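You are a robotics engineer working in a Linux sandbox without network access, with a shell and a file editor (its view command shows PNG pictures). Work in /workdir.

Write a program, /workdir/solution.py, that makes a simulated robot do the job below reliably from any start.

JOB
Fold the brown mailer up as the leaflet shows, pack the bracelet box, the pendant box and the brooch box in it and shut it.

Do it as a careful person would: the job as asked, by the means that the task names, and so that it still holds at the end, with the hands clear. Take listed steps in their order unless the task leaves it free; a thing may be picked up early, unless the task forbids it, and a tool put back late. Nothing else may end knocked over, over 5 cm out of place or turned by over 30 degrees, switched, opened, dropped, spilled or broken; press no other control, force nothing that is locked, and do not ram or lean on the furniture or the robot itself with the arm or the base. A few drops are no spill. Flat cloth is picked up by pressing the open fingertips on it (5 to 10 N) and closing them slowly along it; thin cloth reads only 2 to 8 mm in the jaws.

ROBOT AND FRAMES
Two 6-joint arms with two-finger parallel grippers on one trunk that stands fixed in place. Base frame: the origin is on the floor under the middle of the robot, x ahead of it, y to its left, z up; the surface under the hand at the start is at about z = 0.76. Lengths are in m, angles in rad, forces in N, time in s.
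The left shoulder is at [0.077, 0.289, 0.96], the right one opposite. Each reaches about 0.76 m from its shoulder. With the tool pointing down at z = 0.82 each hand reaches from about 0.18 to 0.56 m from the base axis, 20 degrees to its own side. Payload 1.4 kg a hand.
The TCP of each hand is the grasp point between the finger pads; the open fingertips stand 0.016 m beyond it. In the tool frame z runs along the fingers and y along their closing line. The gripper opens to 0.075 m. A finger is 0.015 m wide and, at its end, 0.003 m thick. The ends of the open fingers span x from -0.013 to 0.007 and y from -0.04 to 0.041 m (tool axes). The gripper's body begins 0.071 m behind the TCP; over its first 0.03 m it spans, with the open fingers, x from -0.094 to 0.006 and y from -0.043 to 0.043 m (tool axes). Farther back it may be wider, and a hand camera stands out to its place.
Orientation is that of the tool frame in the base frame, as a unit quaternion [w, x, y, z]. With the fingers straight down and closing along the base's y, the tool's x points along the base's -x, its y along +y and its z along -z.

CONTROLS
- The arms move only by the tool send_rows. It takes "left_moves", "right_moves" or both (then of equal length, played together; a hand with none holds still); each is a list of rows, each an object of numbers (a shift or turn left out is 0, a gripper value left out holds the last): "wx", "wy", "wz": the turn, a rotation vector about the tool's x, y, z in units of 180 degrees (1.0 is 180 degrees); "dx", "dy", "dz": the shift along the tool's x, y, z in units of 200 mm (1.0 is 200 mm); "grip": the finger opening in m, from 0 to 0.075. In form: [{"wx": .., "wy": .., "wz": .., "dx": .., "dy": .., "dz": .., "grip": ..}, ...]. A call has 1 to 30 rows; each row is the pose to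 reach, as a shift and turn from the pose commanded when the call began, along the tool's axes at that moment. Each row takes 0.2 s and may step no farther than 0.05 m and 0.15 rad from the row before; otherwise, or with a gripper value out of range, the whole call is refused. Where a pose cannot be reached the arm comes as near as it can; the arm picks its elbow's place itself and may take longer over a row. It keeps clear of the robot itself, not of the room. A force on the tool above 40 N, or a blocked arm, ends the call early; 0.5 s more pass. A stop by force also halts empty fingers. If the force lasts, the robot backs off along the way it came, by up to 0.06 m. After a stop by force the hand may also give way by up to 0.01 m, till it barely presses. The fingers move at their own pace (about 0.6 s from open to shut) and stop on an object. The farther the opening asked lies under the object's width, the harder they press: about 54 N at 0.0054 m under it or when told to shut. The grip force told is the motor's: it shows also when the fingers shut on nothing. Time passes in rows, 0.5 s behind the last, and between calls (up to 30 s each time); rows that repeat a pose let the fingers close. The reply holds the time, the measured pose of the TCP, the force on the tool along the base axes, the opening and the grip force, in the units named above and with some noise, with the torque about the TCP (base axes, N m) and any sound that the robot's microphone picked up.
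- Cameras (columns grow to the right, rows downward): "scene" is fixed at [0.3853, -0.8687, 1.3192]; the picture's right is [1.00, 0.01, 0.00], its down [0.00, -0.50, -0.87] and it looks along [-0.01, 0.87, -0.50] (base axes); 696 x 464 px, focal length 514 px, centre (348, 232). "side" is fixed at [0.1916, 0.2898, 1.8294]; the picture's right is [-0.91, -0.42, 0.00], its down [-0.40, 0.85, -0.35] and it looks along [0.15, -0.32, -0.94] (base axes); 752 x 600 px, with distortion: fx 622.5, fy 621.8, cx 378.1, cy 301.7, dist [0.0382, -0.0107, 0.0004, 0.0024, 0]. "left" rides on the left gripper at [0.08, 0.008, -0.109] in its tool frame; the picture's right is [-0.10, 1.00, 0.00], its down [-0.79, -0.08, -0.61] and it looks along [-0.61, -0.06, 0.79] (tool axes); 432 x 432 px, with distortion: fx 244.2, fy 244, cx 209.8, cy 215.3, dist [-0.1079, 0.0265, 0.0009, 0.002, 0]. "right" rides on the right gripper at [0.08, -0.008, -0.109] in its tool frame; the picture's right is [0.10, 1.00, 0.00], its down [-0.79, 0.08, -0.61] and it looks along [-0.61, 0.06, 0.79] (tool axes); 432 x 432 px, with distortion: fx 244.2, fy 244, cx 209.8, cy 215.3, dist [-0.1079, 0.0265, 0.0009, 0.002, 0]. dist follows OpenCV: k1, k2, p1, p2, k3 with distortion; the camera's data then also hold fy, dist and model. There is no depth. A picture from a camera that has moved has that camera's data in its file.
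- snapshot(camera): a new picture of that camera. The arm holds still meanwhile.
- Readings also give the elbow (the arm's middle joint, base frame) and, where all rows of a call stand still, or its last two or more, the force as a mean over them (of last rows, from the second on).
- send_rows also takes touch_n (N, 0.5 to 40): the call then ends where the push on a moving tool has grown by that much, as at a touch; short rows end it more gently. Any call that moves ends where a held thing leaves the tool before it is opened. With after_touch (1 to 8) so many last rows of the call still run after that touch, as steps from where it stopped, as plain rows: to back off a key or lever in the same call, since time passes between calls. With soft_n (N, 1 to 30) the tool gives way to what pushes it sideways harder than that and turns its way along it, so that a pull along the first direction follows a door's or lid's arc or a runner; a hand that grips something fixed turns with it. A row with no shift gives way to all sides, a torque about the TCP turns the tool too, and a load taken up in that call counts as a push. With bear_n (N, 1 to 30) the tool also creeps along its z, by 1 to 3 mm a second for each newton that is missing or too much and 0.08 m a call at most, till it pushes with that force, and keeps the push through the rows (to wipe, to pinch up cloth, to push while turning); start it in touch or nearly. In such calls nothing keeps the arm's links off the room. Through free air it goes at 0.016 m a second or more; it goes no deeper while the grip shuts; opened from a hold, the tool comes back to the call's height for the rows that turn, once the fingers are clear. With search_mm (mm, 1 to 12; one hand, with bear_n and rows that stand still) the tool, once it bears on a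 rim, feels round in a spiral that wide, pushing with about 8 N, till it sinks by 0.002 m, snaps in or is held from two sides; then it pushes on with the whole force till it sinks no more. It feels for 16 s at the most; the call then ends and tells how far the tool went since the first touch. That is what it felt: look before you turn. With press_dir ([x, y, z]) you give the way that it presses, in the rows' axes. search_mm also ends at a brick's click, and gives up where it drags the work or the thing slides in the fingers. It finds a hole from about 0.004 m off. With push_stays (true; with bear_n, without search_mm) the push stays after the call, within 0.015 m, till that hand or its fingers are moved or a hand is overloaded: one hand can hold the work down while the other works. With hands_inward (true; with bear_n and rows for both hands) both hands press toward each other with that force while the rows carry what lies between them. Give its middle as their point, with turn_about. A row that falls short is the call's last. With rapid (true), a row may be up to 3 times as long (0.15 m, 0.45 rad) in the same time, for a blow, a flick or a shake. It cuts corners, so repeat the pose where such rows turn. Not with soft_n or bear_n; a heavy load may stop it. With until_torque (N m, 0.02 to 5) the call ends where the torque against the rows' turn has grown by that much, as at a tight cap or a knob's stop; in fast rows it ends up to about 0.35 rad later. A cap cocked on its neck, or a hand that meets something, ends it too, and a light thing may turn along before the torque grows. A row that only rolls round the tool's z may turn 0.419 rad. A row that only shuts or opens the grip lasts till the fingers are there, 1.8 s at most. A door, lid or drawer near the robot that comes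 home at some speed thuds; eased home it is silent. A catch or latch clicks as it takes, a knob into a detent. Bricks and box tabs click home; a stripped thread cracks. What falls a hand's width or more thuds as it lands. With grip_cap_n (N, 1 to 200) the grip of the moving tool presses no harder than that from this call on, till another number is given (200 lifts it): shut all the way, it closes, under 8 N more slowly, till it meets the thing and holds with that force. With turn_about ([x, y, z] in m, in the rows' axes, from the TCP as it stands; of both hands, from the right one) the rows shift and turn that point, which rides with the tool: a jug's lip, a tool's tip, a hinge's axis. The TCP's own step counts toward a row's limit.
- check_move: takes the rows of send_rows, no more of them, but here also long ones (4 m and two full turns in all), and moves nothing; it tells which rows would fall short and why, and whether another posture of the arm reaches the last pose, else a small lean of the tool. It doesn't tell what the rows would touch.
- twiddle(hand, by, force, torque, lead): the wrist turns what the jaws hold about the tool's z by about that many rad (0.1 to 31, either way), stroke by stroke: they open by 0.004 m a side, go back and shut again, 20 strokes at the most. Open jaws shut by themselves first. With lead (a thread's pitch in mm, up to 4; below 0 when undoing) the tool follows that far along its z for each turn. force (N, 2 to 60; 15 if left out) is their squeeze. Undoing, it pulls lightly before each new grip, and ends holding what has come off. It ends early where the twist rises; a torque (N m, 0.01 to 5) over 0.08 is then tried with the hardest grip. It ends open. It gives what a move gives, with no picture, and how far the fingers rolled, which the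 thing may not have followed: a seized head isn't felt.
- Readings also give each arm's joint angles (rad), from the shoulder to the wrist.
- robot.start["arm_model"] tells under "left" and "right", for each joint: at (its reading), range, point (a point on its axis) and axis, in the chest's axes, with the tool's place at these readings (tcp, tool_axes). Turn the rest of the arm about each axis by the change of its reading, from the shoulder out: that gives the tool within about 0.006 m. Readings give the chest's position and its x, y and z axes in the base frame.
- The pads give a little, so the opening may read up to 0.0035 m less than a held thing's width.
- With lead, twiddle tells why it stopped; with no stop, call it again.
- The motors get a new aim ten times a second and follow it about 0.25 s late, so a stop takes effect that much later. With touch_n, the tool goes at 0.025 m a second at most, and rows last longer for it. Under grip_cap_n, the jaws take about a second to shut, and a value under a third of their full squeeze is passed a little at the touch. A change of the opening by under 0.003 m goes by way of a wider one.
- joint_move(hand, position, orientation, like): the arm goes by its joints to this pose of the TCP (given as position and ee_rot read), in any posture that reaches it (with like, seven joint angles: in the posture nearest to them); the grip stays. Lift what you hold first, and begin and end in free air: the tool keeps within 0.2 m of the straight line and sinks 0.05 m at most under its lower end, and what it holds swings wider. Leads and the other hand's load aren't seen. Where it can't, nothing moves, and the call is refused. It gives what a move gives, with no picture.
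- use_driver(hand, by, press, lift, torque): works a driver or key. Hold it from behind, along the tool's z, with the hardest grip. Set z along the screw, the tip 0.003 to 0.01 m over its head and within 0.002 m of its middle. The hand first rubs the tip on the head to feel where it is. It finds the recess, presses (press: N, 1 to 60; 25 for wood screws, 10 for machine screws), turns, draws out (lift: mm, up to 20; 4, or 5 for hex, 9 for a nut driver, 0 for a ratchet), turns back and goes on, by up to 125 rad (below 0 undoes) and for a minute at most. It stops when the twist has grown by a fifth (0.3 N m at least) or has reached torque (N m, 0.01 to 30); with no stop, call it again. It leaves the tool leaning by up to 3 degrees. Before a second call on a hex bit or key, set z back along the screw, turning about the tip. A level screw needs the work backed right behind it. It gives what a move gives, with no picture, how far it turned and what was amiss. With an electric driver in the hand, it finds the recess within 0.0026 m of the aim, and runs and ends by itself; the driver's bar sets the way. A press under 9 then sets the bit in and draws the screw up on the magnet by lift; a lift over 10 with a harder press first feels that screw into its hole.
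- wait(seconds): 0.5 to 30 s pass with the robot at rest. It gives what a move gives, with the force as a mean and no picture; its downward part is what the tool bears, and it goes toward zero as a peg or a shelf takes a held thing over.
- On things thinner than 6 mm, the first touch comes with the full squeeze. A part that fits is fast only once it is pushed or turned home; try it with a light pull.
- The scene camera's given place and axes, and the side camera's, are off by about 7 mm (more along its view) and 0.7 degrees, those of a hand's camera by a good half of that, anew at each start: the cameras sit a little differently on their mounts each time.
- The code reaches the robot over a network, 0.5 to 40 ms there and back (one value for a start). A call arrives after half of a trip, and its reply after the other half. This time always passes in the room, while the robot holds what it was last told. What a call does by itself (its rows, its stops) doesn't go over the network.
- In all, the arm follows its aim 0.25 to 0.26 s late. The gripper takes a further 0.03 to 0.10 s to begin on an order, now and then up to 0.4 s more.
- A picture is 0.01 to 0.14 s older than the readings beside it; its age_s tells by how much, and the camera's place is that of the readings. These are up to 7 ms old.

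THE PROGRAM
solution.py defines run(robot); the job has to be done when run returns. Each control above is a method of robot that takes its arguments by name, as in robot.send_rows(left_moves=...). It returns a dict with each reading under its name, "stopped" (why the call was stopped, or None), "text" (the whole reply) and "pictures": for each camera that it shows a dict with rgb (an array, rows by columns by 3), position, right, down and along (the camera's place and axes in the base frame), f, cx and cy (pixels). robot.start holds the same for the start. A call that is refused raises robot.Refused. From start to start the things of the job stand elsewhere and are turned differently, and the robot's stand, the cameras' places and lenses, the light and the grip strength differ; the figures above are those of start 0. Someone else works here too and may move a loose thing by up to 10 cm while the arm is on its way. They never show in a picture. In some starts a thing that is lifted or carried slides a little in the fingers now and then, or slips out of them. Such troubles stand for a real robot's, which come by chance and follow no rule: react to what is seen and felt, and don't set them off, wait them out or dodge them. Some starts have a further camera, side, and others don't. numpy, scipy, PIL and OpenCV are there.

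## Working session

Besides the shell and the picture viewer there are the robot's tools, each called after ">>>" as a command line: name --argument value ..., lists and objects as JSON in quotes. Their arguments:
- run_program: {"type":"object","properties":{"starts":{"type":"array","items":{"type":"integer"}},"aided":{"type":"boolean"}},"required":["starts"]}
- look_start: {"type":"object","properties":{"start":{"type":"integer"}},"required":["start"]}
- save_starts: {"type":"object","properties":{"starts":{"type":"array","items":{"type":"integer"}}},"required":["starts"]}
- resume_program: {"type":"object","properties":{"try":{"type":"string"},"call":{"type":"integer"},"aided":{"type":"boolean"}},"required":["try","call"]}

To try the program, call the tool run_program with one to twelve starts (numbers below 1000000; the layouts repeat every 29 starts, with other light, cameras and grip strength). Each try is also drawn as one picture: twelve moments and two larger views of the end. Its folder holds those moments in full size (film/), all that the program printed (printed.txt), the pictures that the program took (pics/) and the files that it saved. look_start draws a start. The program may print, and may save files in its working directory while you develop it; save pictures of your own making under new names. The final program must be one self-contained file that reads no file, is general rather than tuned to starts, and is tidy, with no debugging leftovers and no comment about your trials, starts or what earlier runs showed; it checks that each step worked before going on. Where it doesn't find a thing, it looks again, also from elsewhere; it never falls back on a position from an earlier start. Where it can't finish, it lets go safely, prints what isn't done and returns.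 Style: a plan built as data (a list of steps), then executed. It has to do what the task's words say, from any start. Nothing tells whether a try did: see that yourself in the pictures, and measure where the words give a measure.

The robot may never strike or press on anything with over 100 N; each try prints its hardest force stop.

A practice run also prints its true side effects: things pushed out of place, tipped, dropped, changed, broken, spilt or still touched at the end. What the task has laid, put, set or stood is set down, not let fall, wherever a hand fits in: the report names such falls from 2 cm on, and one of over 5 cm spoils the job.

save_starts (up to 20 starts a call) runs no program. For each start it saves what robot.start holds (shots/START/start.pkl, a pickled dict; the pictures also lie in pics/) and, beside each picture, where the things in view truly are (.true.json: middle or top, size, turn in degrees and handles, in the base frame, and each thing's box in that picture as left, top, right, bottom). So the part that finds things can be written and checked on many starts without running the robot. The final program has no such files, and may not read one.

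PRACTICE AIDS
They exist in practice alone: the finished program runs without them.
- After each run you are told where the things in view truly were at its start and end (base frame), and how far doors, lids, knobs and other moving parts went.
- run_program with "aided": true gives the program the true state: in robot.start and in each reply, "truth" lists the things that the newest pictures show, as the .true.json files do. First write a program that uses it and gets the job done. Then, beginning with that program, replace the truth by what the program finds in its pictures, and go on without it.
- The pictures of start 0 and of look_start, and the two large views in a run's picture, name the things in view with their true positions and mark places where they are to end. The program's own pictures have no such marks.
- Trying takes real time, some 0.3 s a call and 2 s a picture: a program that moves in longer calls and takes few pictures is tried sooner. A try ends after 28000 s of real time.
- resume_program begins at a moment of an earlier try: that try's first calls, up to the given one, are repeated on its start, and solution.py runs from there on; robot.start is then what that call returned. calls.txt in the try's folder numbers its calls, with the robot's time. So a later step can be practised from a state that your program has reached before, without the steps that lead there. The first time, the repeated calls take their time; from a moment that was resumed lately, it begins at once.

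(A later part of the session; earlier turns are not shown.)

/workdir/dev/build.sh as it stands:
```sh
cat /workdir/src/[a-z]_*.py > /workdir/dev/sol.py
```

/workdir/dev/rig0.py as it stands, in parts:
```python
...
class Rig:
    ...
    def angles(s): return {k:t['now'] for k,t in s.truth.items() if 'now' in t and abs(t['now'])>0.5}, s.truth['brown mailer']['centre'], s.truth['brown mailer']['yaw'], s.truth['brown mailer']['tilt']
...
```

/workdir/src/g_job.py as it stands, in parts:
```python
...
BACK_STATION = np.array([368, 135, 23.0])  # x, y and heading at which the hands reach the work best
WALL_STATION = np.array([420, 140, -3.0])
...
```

>>> run_program --starts '[0,5,10,14,16,27]' --aided true

```text
start 0: the program ran to its end; ended at 32 s after 23 calls; force stops 0; side effects: none; picture: runs/064_start0/film.png
truly, at the start (base frame, m): brown mailer middle [0.397, 0.096, 0.761], turned -93.0 degrees; bracelet box middle [0.285, -0.262, 0.769], turned -148.0 degrees; brown mailer inside top [0.401, 0.095, 0.763], turned -93.0 degrees; pendant box middle [0.448, -0.231, 0.769], turned 4.0 degrees; brooch box middle [0.523, -0.143, 0.769], turned -72.0 degrees; brown mailer front wall middle [0.295, 0.1, 0.761], turned to 0.0 degrees (shut 90.0, open 0.0); brown mailer left front ear middle [0.303, 0.235, 0.761], turned to -0.0 degrees (shut 90.0, open 0.0); brown mailer right front ear middle [0.29, -0.034, 0.761], turned to -0.0 degrees (shut 90.0, open 0.0); brown mailer left outer wall middle [0.404, 0.239, 0.761], turned to 0.0 degrees (shut 90.0, open 0.0); brown mailer right outer wall middle [0.39, -0.048, 0.761], turned to 0.0 degrees (shut 90.0, open 0.0); brown mailer right inner wall middle [0.386, -0.125, 0.761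], turned to 0.0 degrees (shut 90.0, open 0.0); brown mailer back wall middle [0.499, 0.091, 0.761], turned to -0.0 degrees (shut 90.0, open 0.0); brown mailer left wall top middle [0.406, 0.278, 0.761], turned to 0.0 degrees (shut 90.0, open 0.0); brown mailer right wall top middle [0.388, -0.087, 0.761], turned to 0.0 degrees (shut 90.0, open 0.0); brown mailer left back ear middle [0.504, 0.226, 0.761], turned to 0.0 degrees (shut 90.0, open 0.0); brown mailer right back ear middle [0.491, -0.044, 0.761], turned to 0.0 degrees (shut 90.0, open 0.0)
truly, at the end (base frame, m): brown mailer middle [0.397, 0.096, 0.761], turned -93.0 degrees; bracelet box middle [0.285, -0.262, 0.769], turned -148.0 degrees; brown mailer inside top [0.401, 0.095, 0.763], turned -93.0 degrees; pendant box middle [0.448, -0.231, 0.769], turned 4.0 degrees; brooch box middle [0.566, -0.223, 0.769], turned -40.0 degrees; brown mailer left wall top middle [0.406, 0.278, 0.761], turned to 0.0 degrees (shut 90.0, open 0.0); brown mailer left outer wall middle [0.404, 0.239, 0.761], turned to 0.0 degrees (shut 90.0, open 0.0); brown mailer right wall top middle [0.388, -0.087, 0.761], turned to 0.0 degrees (shut 90.0, open 0.0); brown mailer left inner wall middle [0.408, 0.316, 0.761], turned to 0.0 degrees (shut 90.0, open 0.0); brown mailer right outer wall middle [0.39, -0.048, 0.761], turned to 0.0 degrees (shut 90.0, open 0.0); brown mailer left front ear middle [0.303, 0.235, 0.761], turned to -0.0 degrees (shut 90.0, open 0.0); brown mailer right inner wall middle [0.386, -0.125, 0.761], turned to 0.0 degrees (shut 90.0, open 0.0); brown mailer right front ear middle [0.29, -0.034, 0.761], turned to -0.0 degrees (shut 90.0, open 0.0); brown mailer left back ear middle [0.504, 0.226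, 0.761], turned to 0.0 degrees (shut 90.0, open 0.0); brown mailer right back ear middle [0.491, -0.044, 0.761], turned to 0.0 degrees (shut 90.0, open 0.0); brown mailer front wall middle [0.295, 0.1, 0.761], turned to 0.0 degrees (shut 90.0, open 0.0)
truly, parts that move: brown mailer front wall turns from 90 (shut) to 0 (open) degrees: 0 at the start, 0 to 0 on the way, 0 at the end; brown mailer left front ear turns from 90 (shut) to 0 (open) degrees: -0 at the start, -0 to -0 on the way, -0 at the end; brown mailer right front ear turns from 90 (shut) to 0 (open) degrees: -0 at the start, -0 to -0 on the way, -0 at the end; brown mailer left outer wall turns from 90 (shut) to 0 (open) degrees: 0 at the start, 0 to 0 on the way, 0 at the end; brown mailer right outer wall turns from 90 (shut) to 0 (open) degrees: 0 at the start, 0 to 0 on the way, 0 at the end; brown mailer right inner wall turns from 90 (shut) to 0 (open) degrees: 0 at the start, 0 to 0 on the way, 0 at the end; brown mailer back wall turns from 90 (shut) to 0 (open) degrees: -0 at the start, -0 to -0 on the way, -0 at the end; brown mailer left wall top turns from 90 (shut) to 0 (open) degrees: 0 at the start, 0 to 0 on the way, 0 at the end

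start 5: the program ran to its end; ended at 94 s after 60 calls; force stops 0; side effects: none; picture: runs/064_start5/film.png
truly, at the start (base frame, m): brown mailer middle [0.383, 0.129, 0.761], turned -98.0 degrees; bracelet box middle [0.332, -0.202, 0.769], turned 156.0 degrees; brown mailer inside top [0.387, 0.128, 0.763], turned -98.0 degrees; pendant box middle [0.534, -0.173, 0.769], turned -10.0 degrees; brooch box middle [0.64, -0.115, 0.769], turned -15.0 degrees; brown mailer right front ear middle [0.264, 0.009, 0.761], turned to -0.0 degrees (shut 90.0, open 0.0); brown mailer front wall middle [0.282, 0.143, 0.761], turned to 0.0 degrees (shut 90.0, open 0.0); brown mailer right outer wall middle [0.363, -0.014, 0.761], turned to 0.0 degrees (shut 90.0, open 0.0); brown mailer right wall top middle [0.357, -0.052, 0.761], turned to 0.0 degrees (shut 90.0, open 0.0); brown mailer right inner wall middle [0.352, -0.09, 0.761], turned to 0.0 degrees (shut 90.0, open 0.0); brown mailer left front ear middle [0.302, 0.277, 0.761], turned to -0.0 degrees (shut 90.0, open 0.0); brown mailer right back ear middle [0.464, -0.019, 0.761], turned to 0.0 degrees (shut 90.0, open 0.0); brown mailer back wall middle [0.484, 0.115, 0.761], turned to -0.0 degrees (shut 90.0, open 0.0); brown mailer left outer wall middle [0.403, 0.272, 0.761], turned to 0.0 degrees (shut 90.0, open 0.0); brown mailer left wall top middle [0.408, 0.31, 0.761], turned to 0.0 degrees (shut 90.0, open 0.0); brown mailer left back ear middle [0.501, 0.249, 0.761], turned to 0.0 degrees (shut 90.0, open 0.0)
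truly, at the end (base frame, m): brown mailer middle [0.363, 0.135, 0.762], turned -65.0 degrees; bracelet box middle [0.332, -0.202, 0.769], turned 156.0 degrees; brown mailer inside top [0.367, 0.137, 0.763], turned -65.0 degrees; pendant box middle [0.534, -0.173, 0.769], turned -10.0 degrees; brooch box middle [0.64, -0.115, 0.769], turned -15.0 degrees; brown mailer right front ear middle [0.33, -0.03, 0.762], turned to 0.0 degrees (shut 90.0, open 0.0); brown mailer left wall top middle [0.285, 0.301, 0.762], turned to 1.0 degrees (shut 90.0, open 0.0); brown mailer left outer wall middle [0.301, 0.265, 0.762], turned to 0.0 degrees (shut 90.0, open 0.0); brown mailer right outer wall middle [0.425, 0.005, 0.762], turned to 0.0 degrees (shut 90.0, open 0.0); brown mailer right wall top middle [0.442, -0.03, 0.762], turned to 0.4 degrees (shut 90.0, open 0.0); brown mailer left inner wall middle [0.268, 0.335, 0.762], turned to -0.0 degrees (shut 90.0, open 0.0); brown mailer left front ear middle [0.214, 0.214, 0.762], turned to 0.0 degrees (shut 90.0, open 0.0); brown mailer right inner wall middle [0.458, -0.064, 0.762], turned to -0.0 degrees (shut 90.0, open 0.0); brown mailer left back ear middle [0.396, 0.301, 0.762], turned to 0.1 degrees (shut 90.0, open 0.0); brown mailer front wall middle [0.271, 0.092, 0.762], turned to 0.1 degrees (shut 90.0, open 0.0); brown mailer right back ear middle [0.512, 0.057, 0.762], turned to 0.1 degrees (shut 90.0, open 0.0)
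truly, parts that move: brown mailer right front ear turns from 90 (shut) to 0 (open) degrees: -0 at the start, -0 to 0.1 on the way, 0 at the end; brown mailer front wall turns from 90 (shut) to 0 (open) degrees: 0 at the start, 0 to 0.1 on the way, 0.1 at the end; brown mailer right outer wall turns from 90 (shut) to 0 (open) degrees: 0 at the start, 0 to 0 on the way, 0 at the end; brown mailer right wall top turns from 90 (shut) to 0 (open) degrees: 0 at the start, 0 to 0.4 on the way, 0.4 at the end; brown mailer right inner wall turns from 90 (shut) to 0 (open) degrees: 0 at the start, 0 to 0 on the way, -0 at the end; brown mailer left front ear turns from 90 (shut) to 0 (open) degrees: -0 at the start, -0 to 0.1 on the way, 0 at the end; brown mailer right back ear turns from 90 (shut) to 0 (open) degrees: 0 at the start, 0 to 0.1 on the way, 0.1 at the end; brown mailer back wall turns from 90 (shut) to 0 (open) degrees: -0 at the start, -0.1 to -0 on the way, -0 at the end

start 10: the program ran to its end; ended at 34 s after 23 calls; force stops 0; side effects: none; picture: runs/064_start10/film.png
truly, at the start (base frame, m): brown mailer middle [0.388, 0.163, 0.761], turned -64.0 degrees; bracelet box middle [0.306, -0.15, 0.769], turned 144.0 degrees; brown mailer inside top [0.392, 0.165, 0.763], turned -64.0 degrees; pendant box middle [0.476, -0.173, 0.769], turned -97.0 degrees; brooch box middle [0.612, -0.091, 0.769], turned 83.0 degrees; brown mailer front wall middle [0.296, 0.119, 0.761], turned to 0.0 degrees (shut 90.0, open 0.0); brown mailer left front ear middle [0.239, 0.241, 0.761], turned to -0.0 degrees (shut 90.0, open 0.0); brown mailer right front ear middle [0.355, -0.002, 0.761], turned to -0.0 degrees (shut 90.0, open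 0.0); brown mailer left outer wall middle [0.326, 0.293, 0.761], turned to 0.0 degrees (shut 90.0, open 0.0); brown mailer right outer wall middle [0.45, 0.033, 0.761], turned to 0.0 degrees (shut 90.0, open 0.0); brown mailer back wall middle [0.48, 0.207, 0.761], turned to -0.0 degrees (shut 90.0, open 0.0); brown mailer left wall top middle [0.309, 0.328, 0.761], turned to 0.0 degrees (shut 90.0, open 0.0); brown mailer right wall top middle [0.467, -0.002, 0.761], turned to 0.0 degrees (shut 90.0, open 0.0); brown mailer right inner wall middle [0.484, -0.036, 0.761], turned to 0.0 degrees (shut 90.0, open 0.0); brown mailer left back ear middle [0.421, 0.328, 0.761], turned to 0.0 degrees (shut 90.0, open 0.0); brown mailer left inner wall middle [0.293, 0.363, 0.761], turned to 0.0 degrees (shut 90.0, open 0.0)
truly, at the end (base frame, m): brown mailer middle [0.388, 0.163, 0.761], turned -64.0 degrees; bracelet box middle [0.306, -0.15, 0.769], turned 144.0 degrees; brown mailer inside top [0.392, 0.165, 0.763], turned -64.0 degrees; pendant box middle [0.506, -0.202, 0.769], turned -145.0 degrees; brooch box middle [0.612, -0.091, 0.769], turned 83.0 degrees; brown mailer right front ear middle [0.355, -0.002, 0.761], turned to -0.0 degrees (shut 90.0, open 0.0); brown mailer left wall top middle [0.309, 0.328, 0.761], turned to 0.0 degrees (shut 90.0, open 0.0); brown mailer left outer wall middle [0.326, 0.293, 0.761], turned to 0.0 degrees (shut 90.0, open 0.0); brown mailer left inner wall middle [0.293, 0.363, 0.761], turned to 0.0 degrees (shut 90.0, open 0.0); brown mailer left front ear middle [0.239, 0.241, 0.761], turned to -0.0 degrees (shut 90.0, open 0.0); brown mailer right outer wall middle [0.45, 0.033, 0.761], turned to 0.0 degrees (shut 90.0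, open 0.0); brown mailer right wall top middle [0.467, -0.002, 0.761], turned to 0.0 degrees (shut 90.0, open 0.0); brown mailer right inner wall middle [0.484, -0.036, 0.761], turned to 0.0 degrees (shut 90.0, open 0.0); brown mailer left back ear middle [0.421, 0.328, 0.761], turned to 0.0 degrees (shut 90.0, open 0.0); brown mailer front wall middle [0.296, 0.119, 0.761], turned to 0.0 degrees (shut 90.0, open 0.0); brown mailer right back ear middle [0.537, 0.085, 0.761], turned to 0.0 degrees (shut 90.0, open 0.0)
truly, parts that move: brown mailer front wall turns from 90 (shut) to 0 (open) degrees: 0 at the start, 0 to 0 on the way, 0 at the end; brown mailer left front ear turns from 90 (shut) to 0 (open) degrees: -0 at the start, -0 to -0 on the way, -0 at the end; brown mailer right front ear turns from 90 (shut) to 0 (open) degrees: -0 at the start, -0 to -0 on the way, -0 at the end; brown mailer left outer wall turns from 90 (shut) to 0 (open) degrees: 0 at the start, 0 to 0 on the way, 0 at the end; brown mailer right outer wall turns from 90 (shut) to 0 (open) degrees: 0 at the start, 0 to 0 on the way, 0 at the end; brown mailer back wall turns from 90 (shut) to 0 (open) degrees: -0 at the start, -0 to -0 on the way, -0 at the end; brown mailer left wall top turns from 90 (shut) to 0 (open) degrees: 0 at the start, 0 to 0 on the way, 0 at the end; brown mailer right wall top turns from 90 (shut) to 0 (open) degrees: 0 at the start, 0 to 0 on the way, 0 at the end

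start 14: the program ran to its end; ended at 96 s after 57 calls; force stops 0; side effects: none; picture: runs/064_start14/film.png
truly, at the start (base frame, m): brown mailer middle [0.409, 0.1, 0.761], turned -107.0 degrees; bracelet box middle [0.433, -0.267, 0.769], turned -108.0 degrees; brown mailer inside top [0.413, 0.098, 0.763], turned -107.0 degrees; pendant box middle [0.613, -0.197, 0.769], turned 84.0 degrees; brooch box middle [0.736, -0.108, 0.769], turned 119.0 degrees; brown mailer right inner wall middle [0.345, -0.112, 0.761], turned to 0.0 degrees (shut 90.0, open 0.0); brown mailer right front ear middle [0.273, -0.001, 0.761], turned to -0.0 degrees (shut 90.0, open 0.0); brown mailer front wall middle [0.311, 0.129, 0.761], turned to 0.0 degrees (shut 90.0, open 0.0); brown mailer right wall top middle [0.356, -0.075, 0.761], turned to 0.0 degrees (shut 90.0, open 0.0); brown mailer right outer wall middle [0.367, -0.038, 0.761], turned to 0.0 degrees (shut 90.0, open 0.0); brown mailer right back ear middle [0.466, -0.059, 0.761], turned to 0.0 degrees (shut 90.0, open 0.0); brown mailer left front ear middle [0.351, 0.258, 0.761], turned to -0.0 degrees (shut 90.0, open 0.0); brown mailer back wall middle [0.507, 0.07, 0.761], turned to -0.0 degrees (shut 90.0, open 0.0); brown mailer left outer wall middle [0.45, 0.237, 0.761], turned to 0.0 degrees (shut 90.0, open 0.0); brown mailer right lid wing middle [0.568, -0.078, 0.761], turned to 0.0 degrees (shut 90.0, open 0.0); brown mailer left wall top middle [0.462, 0.275, 0.761], turned to 0.0 degrees (shut 90.0, open 0.0)
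truly, at the end (base frame, m): brown mailer middle [0.375, 0.14, 0.762], turned -69.0 degrees; bracelet box middle [0.433, -0.267, 0.769], turned -108.0 degrees; brown mailer inside top [0.379, 0.141, 0.763], turned -69.0 degrees; pendant box middle [0.613, -0.197, 0.769], turned 84.0 degrees; brooch box middle [0.736, -0.108, 0.769], turned 119.0 degrees; brown mailer right wall top middle [0.439, -0.031, 0.762], turned to 0.5 degrees (shut 90.0, open 0.0); brown mailer right outer wall middle [0.426, 0.005, 0.762], turned to 0.0 degrees (shut 90.0, open 0.0); brown mailer left wall top middle [0.311, 0.311, 0.762], turned to 0.5 degrees (shut 90.0, open 0.0); brown mailer left outer wall middle [0.325, 0.275, 0.762], turned to -0.0 degrees (shut 90.0, open 0.0); brown mailer right inner wall middle [0.453, -0.067, 0.762], turned to -0.0 degrees (shut 90.0, open 0.0); brown mailer right front ear middle [0.328, -0.022, 0.762], turned to 0.1 degrees (shut 90.0, open 0.0); brown mailer left front ear middle [0.234, 0.231, 0.762], turned to 0.0 degrees (shut 90.0, open 0.0); brown mailer left inner wall middle [0.298, 0.347, 0.762], turned to -0.0 degrees (shut 90.0, open 0.0); brown mailer right back ear middle [0.517, 0.049, 0.762], turned to 0.1 degrees (shut 90.0, open 0.0); brown mailer left back ear middle [0.422, 0.302, 0.762], turned to 0.1 degrees (shut 90.0, open 0.0); brown mailer front wall middle [0.28, 0.104, 0.762], turned to 1.0 degrees (shut 90.0, open 0.0)
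truly, parts that move: brown mailer right inner wall turns from 90 (shut) to 0 (open) degrees: 0 at the start, 0 to 0 on the way, -0 at the end; brown mailer right front ear turns from 90 (shut) to 0 (open) degrees: -0 at the start, -0 to 0.1 on the way, 0.1 at the end; brown mailer front wall turns from 90 (shut) to 0 (open) degrees: 0 at the start, 0 to 1 on the way, 1 at the end; brown mailer right wall top turns from 90 (shut) to 0 (open) degrees: 0 at the start, 0 to 0.6 on the way, 0.5 at the end; brown mailer right outer wall turns from 90 (shut) to 0 (open) degrees: 0 at the start, -0.1 to 0 on the way, 0 at the end; brown mailer right back ear turns from 90 (shut) to 0 (open) degrees: 0 at the start, 0 to 0.1 on the way, 0.1 at the end; brown mailer left front ear turns from 90 (shut) to 0 (open) degrees: -0 at the start, -0 to 0.1 on the way, 0 at the end; brown mailer back wall turns from 90 (shut) to 0 (open) degrees: -0 at the start, -0.2 to -0 on the way, -0 at the end

start 16: the program ran to its end; ended at 33 s after 23 calls; force stops 0; side effects: none; picture: runs/064_start16/film.png
truly, at the start (base frame, m): brown mailer middle [0.403, 0.167, 0.761], turned -87.0 degrees; bracelet box middle [0.458, -0.196, 0.769], turned 158.0 degrees; brown mailer inside top [0.407, 0.167, 0.763], turned -87.0 degrees; pendant box middle [0.615, -0.215, 0.769], turned 154.0 degrees; brooch box middle [0.654, -0.071, 0.769], turned -132.0 degrees; brown mailer front wall middle [0.301, 0.161, 0.761], turned to 0.0 degrees (shut 90.0, open 0.0); brown mailer right front ear middle [0.31, 0.027, 0.761], turned to -0.0 degrees (shut 90.0, open 0.0); brown mailer left front ear middle [0.295, 0.296, 0.761], turned to -0.0 degrees (shut 90.0,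 open 0.0); earbud case lid middle [0.485, -0.579, 0.788], turned to -0.0 degrees (shut 0.0, open 105.0); phone middle [0.468, -0.573, 0.765], turned -144.0 degrees; brown mailer right outer wall middle [0.411, 0.023, 0.761], turned to 0.0 degrees (shut 90.0, open 0.0); earbud case middle [0.485, -0.58, 0.776], turned -105.0 degrees; brown mailer left outer wall middle [0.395, 0.311, 0.761], turned to 0.0 degrees (shut 90.0, open 0.0); brown mailer right wall top middle [0.413, -0.016, 0.761], turned to 0.0 degrees (shut 90.0, open 0.0); brown mailer back wall middle [0.505, 0.173, 0.761], turned to -0.0 degrees (shut 90.0, open 0.0); brown mailer left wall top middle [0.393, 0.35, 0.761], turned to 0.0 degrees (shut 90.0, open 0.0)
truly, at the end (base frame, m): brown mailer middle [0.403, 0.167, 0.761], turned -87.0 degrees; bracelet box middle [0.445, -0.263, 0.769], turned -130.0 degrees; brown mailer inside top [0.407, 0.167, 0.763], turned -87.0 degrees; pendant box middle [0.615, -0.215, 0.769], turned 154.0 degrees; brooch box middle [0.654, -0.071, 0.769], turned -132.0 degrees; brown mailer left front ear middle [0.295, 0.296, 0.761], turned to -0.0 degrees (shut 90.0, open 0.0); brown mailer right wall top middle [0.413, -0.016, 0.761], turned to 0.0 degrees (shut 90.0, open 0.0); brown mailer right outer wall middle [0.411, 0.023, 0.761], turned to 0.0 degrees (shut 90.0, open 0.0); brown mailer right inner wall middle [0.415, -0.054, 0.761], turned to 0.0 degrees (shut 90.0, open 0.0); brown mailer right front ear middle [0.31, 0.027, 0.761], turned to -0.0 degrees (shut 90.0, open 0.0); brown mailer left outer wall middle [0.395, 0.311, 0.761], turned to 0.0 degrees (shut 90.0, open 0.0); brown mailer left wall top middle [0.393, 0.35, 0.761], turned to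 0.0 degrees (shut 90.0, open 0.0); brown mailer left inner wall middle [0.391, 0.388, 0.761], turned to 0.0 degrees (shut 90.0, open 0.0); brown mailer right back ear middle [0.511, 0.038, 0.761], turned to 0.0 degrees (shut 90.0, open 0.0); brown mailer front wall middle [0.301, 0.161, 0.761], turned to 0.0 degrees (shut 90.0, open 0.0); brown mailer left back ear middle [0.496, 0.307, 0.761], turned to 0.0 degrees (shut 90.0, open 0.0)
truly, parts that move: brown mailer front wall turns from 90 (shut) to 0 (open) degrees: 0 at the start, 0 to 0 on the way, 0 at the end; brown mailer right front ear turns from 90 (shut) to 0 (open) degrees: -0 at the start, -0 to -0 on the way, -0 at the end; brown mailer left front ear turns from 90 (shut) to 0 (open) degrees: -0 at the start, -0 to -0 on the way, -0 at the end; earbud case lid turns from 0 (shut) to 105 (open) degrees: -0 at the start, -0 to -0 on the way, -0 at the end; brown mailer right outer wall turns from 90 (shut) to 0 (open) degrees: 0 at the start, 0 to 0 on the way, 0 at the end; brown mailer left outer wall turns from 90 (shut) to 0 (open) degrees: 0 at the start, 0 to 0 on the way, 0 at the end; brown mailer right wall top turns from 90 (shut) to 0 (open) degrees: 0 at the start, 0 to 0 on the way, 0 at the end; brown mailer back wall turns from 90 (shut) to 0 (open) degrees: -0 at the start, -0 to -0 on the way, -0 at the end

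start 27: the program ran to its end; ended at 33 s after 23 calls; force stops 0; side effects: none; picture: runs/064_start27/film.png
truly, at the start (base frame, m): brown mailer middle [0.421, 0.142, 0.761], turned -94.0 degrees; bracelet box middle [0.236, -0.221, 0.769], turned -96.0 degrees; brown mailer inside top [0.425, 0.142, 0.763], turned -94.0 degrees; pendant box middle [0.34, -0.196, 0.769], turned -116.0 degrees; brooch box middle [0.554, -0.189, 0.769], turned -12.0 degrees; brown mailer front wall middle [0.32, 0.148, 0.761], turned to 0.0 degrees (shut 90.0, open 0.0); brown mailer right front ear middle [0.312, 0.014, 0.761], turned to -0.0 degrees (shut 90.0, open 0.0); brown mailer right outer wall middle [0.412, -0.002, 0.761], turned to 0.0 degrees (shut 90.0, open 0.0); brown mailer right wall top middle [0.409, -0.041, 0.761], turned to 0.0 degrees (shut 90.0, open 0.0); brown mailer left front ear middle [0.329, 0.283, 0.761], turned to -0.0 degrees (shut 90.0, open 0.0); brown mailer right inner wall middle [0.407, -0.079, 0.761], turned to 0.0 degrees (shut 90.0, open 0.0); brown mailer back wall middle [0.523, 0.135, 0.761], turned to -0.0 degrees (shut 90.0, open 0.0); brown mailer left outer wall middle [0.43, 0.285, 0.761], turned to 0.0 degrees (shut 90.0, open 0.0); brown mailer right back ear middle [0.513, 0.001, 0.761], turned to 0.0 degrees (shut 90.0, open 0.0); brown mailer left wall top middle [0.433, 0.324, 0.761], turned to 0.0 degrees (shut 90.0, open 0.0); brown mailer left back ear middle [0.53, 0.27, 0.761], turned to 0.0 degrees (shut 90.0, open 0.0)
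truly, at the end (base frame, m): brown mailer middle [0.421, 0.142, 0.761], turned -94.0 degrees; bracelet box middle [0.236, -0.221, 0.769], turned -96.0 degrees; brown mailer inside top [0.425, 0.142, 0.763], turned -94.0 degrees; pendant box middle [0.453, -0.245, 0.769], turned -145.0 degrees; brooch box middle [0.554, -0.189, 0.769], turned -12.0 degrees; brown mailer left front ear middle [0.329, 0.283, 0.761], turned to -0.0 degrees (shut 90.0, open 0.0); brown mailer right wall top middle [0.409, -0.041, 0.761], turned to 0.0 degrees (shut 90.0, open 0.0); brown mailer right outer wall middle [0.412, -0.002, 0.761], turned to 0.0 degrees (shut 90.0, open 0.0); brown mailer right inner wall middle [0.407, -0.079, 0.761], turned to 0.0 degrees (shut 90.0, open 0.0); brown mailer right front ear middle [0.312, 0.014, 0.761], turned to -0.0 degrees (shut 90.0, open 0.0); brown mailer left outer wall middle [0.43, 0.285, 0.761], turned to 0.0 degrees (shut 90.0, open 0.0); brown mailer left wall top middle [0.433, 0.324, 0.761], turned to 0.0 degrees (shut 90.0, open 0.0); brown mailer left inner wall middle [0.435, 0.362, 0.761], turned to 0.0 degrees (shut 90.0, open 0.0); brown mailer right back ear middle [0.513, 0.001, 0.761], turned to 0.0 degrees (shut 90.0, open 0.0); brown mailer front wall middle [0.32, 0.148, 0.761], turned to 0.0 degrees (shut 90.0, open 0.0); brown mailer left back ear middle [0.53, 0.27, 0.761], turned to 0.0 degrees (shut 90.0, open 0.0)
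truly, parts that move: brown mailer front wall turns from 90 (shut) to 0 (open) degrees: 0 at the start, 0 to 0 on the way, 0 at the end; brown mailer right front ear turns from 90 (shut) to 0 (open) degrees: -0 at the start, -0 to -0 on the way, -0 at the end; brown mailer right outer wall turns from 90 (shut) to 0 (open) degrees: 0 at the start, 0 to 0 on the way, 0 at the end; brown mailer right wall top turns from 90 (shut) to 0 (open) degrees: 0 at the start, 0 to 0 on the way, 0 at the end; brown mailer left front ear turns from 90 (shut) to 0 (open) degrees: -0 at the start, -0 to -0 on the way, -0 at the end; brown mailer right inner wall turns from 90 (shut) to 0 (open) degrees: 0 at the start, 0 to 0 on the way, 0 at the end; brown mailer back wall turns from 90 (shut) to 0 (open) degrees: -0 at the start, -0 to -0 on the way, -0 at the end; brown mailer left outer wall turns from 90 (shut) to 0 (open) degrees: 0 at the start, 0 to 0 on the way, 0 at the end
```

```bash
cd /workdir; for s in 0 5 16; do cat runs/064_start$s/out.txt | cut -c1-200; done; for s in 10 14 27; do grep -E 'spot|moved|grip' runs/064_start$s/out.txt; done
```

```text
  plan 0.00 0.00 r r-0 l10 t-177 @[-138 -333  211]
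  plan 0.00 0.00 r r-0 l10 t-177 @[   1 -317  211]
  plan 0.00 0.25 r r-0 l20 t-177 @[ 103 -262  197]
spot brac True [-1 0] 0
spot pend True [0 1] 0
spot broo True [-1 1] 0
== 7 t6 [391 96 -3]
7 ## move the boxes out of the way
  plan 0.00 0.42 r r21 l17 t-159 @[ 138 -230    4]
spot broo True [-2 0] 0
9 moved [-0.6 0.7] -0
12 grip r tip[137 -231 4] F[0 0 0] gap 51.8 lag[0.2 -0.9 0.1]
16 grip down r tip[184 -309 5] F[-1 0 0] gap 51.8 lag[-0.1 -1.3 0.9]
  plan 0.00 0.00 l r0 l38 t105 @[-44 163 239]
  plan 0.00 0.00 r r-0 l38 t-105 @[ -43 -162  241]
23 look
== 23 t32 [391 96 -3]
Traceback (most recent call last):
  File "/workdir/dev/sol.py", line 1891, in <lambda>
    Step("move the boxes out of the way", Job.clear_way, "", lambda job: job.erected() or not job.in_the_way(),
                                                                                              ~~~~~~~~~~~~~~^^
  File "/workdir/dev/sol.py", line 1778, in in_the_way
    route = self.route()
  File "/workdir/dev/sol.py", line 1783, in route
    stops = [self.place, *[BACK_STATION] * (self.angles["back wall"] < 70), WALL_STATION]
                          ~~~~~~~~~~~~~~~^~~~~~~~~~~~~~~~~~~~~~~~~~~~~~~~~
TypeError: can't multiply sequence by non-int of type 'numpy.bool'
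end clock 32 real 62 cpu 4
  plan 0.00 0.00 r r0 l10 t-172 @[-101 -377  211]
  plan 0.00 0.00 r r0 l10 t-172 @[  36 -347  211]
  plan 0.00 0.25 r r0 l20 t-172 @[ 132 -283  197]
spot brac True [1 0] -1
spot pend True [-4 0] 0
spot broo True [-1 4] 2
== 7 t6 [392 129 -8]
  plan 0.00 0.00 l r52 l0 t-180 @[-78 163   3] | r r-38 l0 t-180 @[ -36 -175    3]
24 dragged bw=1.0 lwt=1.0 off[3.2 -1.5 2.1]
  plan 0.00 0.00 l r0 l38 t105 @[-42 160 242]
  plan 0.01 0.01 r r-0 l38 t-105 @[ -43 -162  240]
29 look
== 29 t41 [372 135 25]
29 ## lift a lid wing
  plan 0.00 0.33 r r-90 l40 t-160 @[170   0   4] | l r-0 l6 t90 @[216 140   3]
49 nick -2.2 bw=-0.0 llw=1.3 off[3.3 0.9 0.2]
51 pry l tip[215 125 49] F[0 -3 1] lag[-0.8 -3 -1.9] llw=34.4 off[3.3 1 0.2]
52 creased l tip[216 107 63] F[-1 -1 1] lag[-0.2 -3.5 -1.3] llw=57.4 off[3.3 1.1 0.2]
55 off llw=28.7
  plan 0.00 0.00 l r0 l38 t105 @[-42 160 242]
  plan 0.00 0.14 r r0 l38 t-120 @[ -77 -147  236]
60 look bw=0.9
== 60 t94 [372 136 25] llw=29
Traceback (most recent call last):
  File "/workdir/dev/sol.py", line 1891, in <lambda>
    Step("move the boxes out of the way", Job.clear_way, "", lambda job: job.erected() or not job.in_the_way(),
                                                                                              ~~~~~~~~~~~~~~^^
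  File "/workdir/dev/sol.py", line 1778, in in_the_way
    route = self.route()
  File "/workdir/dev/sol.py", line 1783, in route
    stops = [self.place, *[BACK_STATION] * (self.angles["back wall"] < 70), WALL_STATION]
                          ~~~~~~~~~~~~~~~^~~~~~~~~~~~~~~~~~~~~~~~~~~~~~~~~
TypeError: can't multiply sequence by non-int of type 'numpy.bool'
end clock 94 real 179 cpu 7
  plan 0.00 0.00 r r-0 l10 t177 @[-182 -392  211]
  plan 0.00 0.00 r r-0 l10 t177 @[ -41 -391  211]
  plan 0.00 0.25 r r0 l20 t177 @[  66 -347  197]
spot brac True [4 1] 0
spot pend True [6 3] 0
spot broo True [4 -4] 1
== 7 t6 [396 169 3]
7 ## move the boxes out of the way
  plan 0.00 0.03 r r-25 l10 t155 @[  31 -365    4]
spot brac True [1 1] 0
9 moved [-3.6 -0.5] 1
12 grip r tip[ 35 -367 5] F[0 0 0] gap 40.3 lag[1.3 -0.8 0.9]
16 grip down r tip[ 18 -430 5] F[-1 1 -2] gap 40.3 lag[-0.4 0.8 0.7]
  plan 0.00 0.14 l r-0 l38 t120 @[-76 144 237]
  plan 0.00 0.00 r r-0 l38 t-105 @[ -43 -162  241]
23 look
== 23 t33 [396 169 3]
Traceback (most recent call last):
  File "/workdir/dev/sol.py", line 1891, in <lambda>
    Step("move the boxes out of the way", Job.clear_way, "", lambda job: job.erected() or not job.in_the_way(),
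                                                                                              ~~~~~~~~~~~~~~^^
  File "/workdir/dev/sol.py", line 1778, in in_the_way
    route = self.route()
  File "/workdir/dev/sol.py", line 1783, in route
    stops = [self.place, *[BACK_STATION] * (self.angles["back wall"] < 70), WALL_STATION]
                          ~~~~~~~~~~~~~~~^~~~~~~~~~~~~~~~~~~~~~~~~~~~~~~~~
TypeError: can't multiply sequence by non-int of type 'numpy.bool'
end clock 33 real 62 cpu 4
spot brac True [1 -1] -1
spot pend True [-3 0] -1
spot broo True [4 0] 0
spot pend True [-4 -2] 0
9 moved [0.3 1.6] 0
12 grip r tip[-65 -338 5] F[0 0 0] gap 52.0 lag[-0.3 -0.6 0.5]
16 grip down r tip[-50 -379 5] F[1 0 1] gap 52.0 lag[0.2 0.6 1.5]
spot brac True [0 3] 0
spot pend True [0 1] 0
spot broo True [2 -1] -1
spot brac True [-1 3] 0
spot pend True [-2 4] 0
spot broo True [3 1] -1
spot pend True [-3 0] 0
9 moved [0.1 4.2] 0
12 grip r tip[-59 -340 4] F[0 0 0] gap 52.1 lag[-0.9 0 0.5]
16 grip down r tip[ 58 -382 5] F[0 0 0] gap 52.1 lag[0 -0.4 1.4]
```

```bash
cd /workdir; python3 - <<'E'
import re
p='src/g_job.py';s=open(p).read()
s=s.replace('''stops = [self.place, *[BACK_STATION] * (self.angles["back wall"] < 70), WALL_STATION]''','''stops = [self.place, BACK_STATION if self.angles["back wall"] < 70 else self.place, WALL_STATION]''')
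open(p,'w').write(s)
E
sh dev/build.sh
```

```text
(no output)
```

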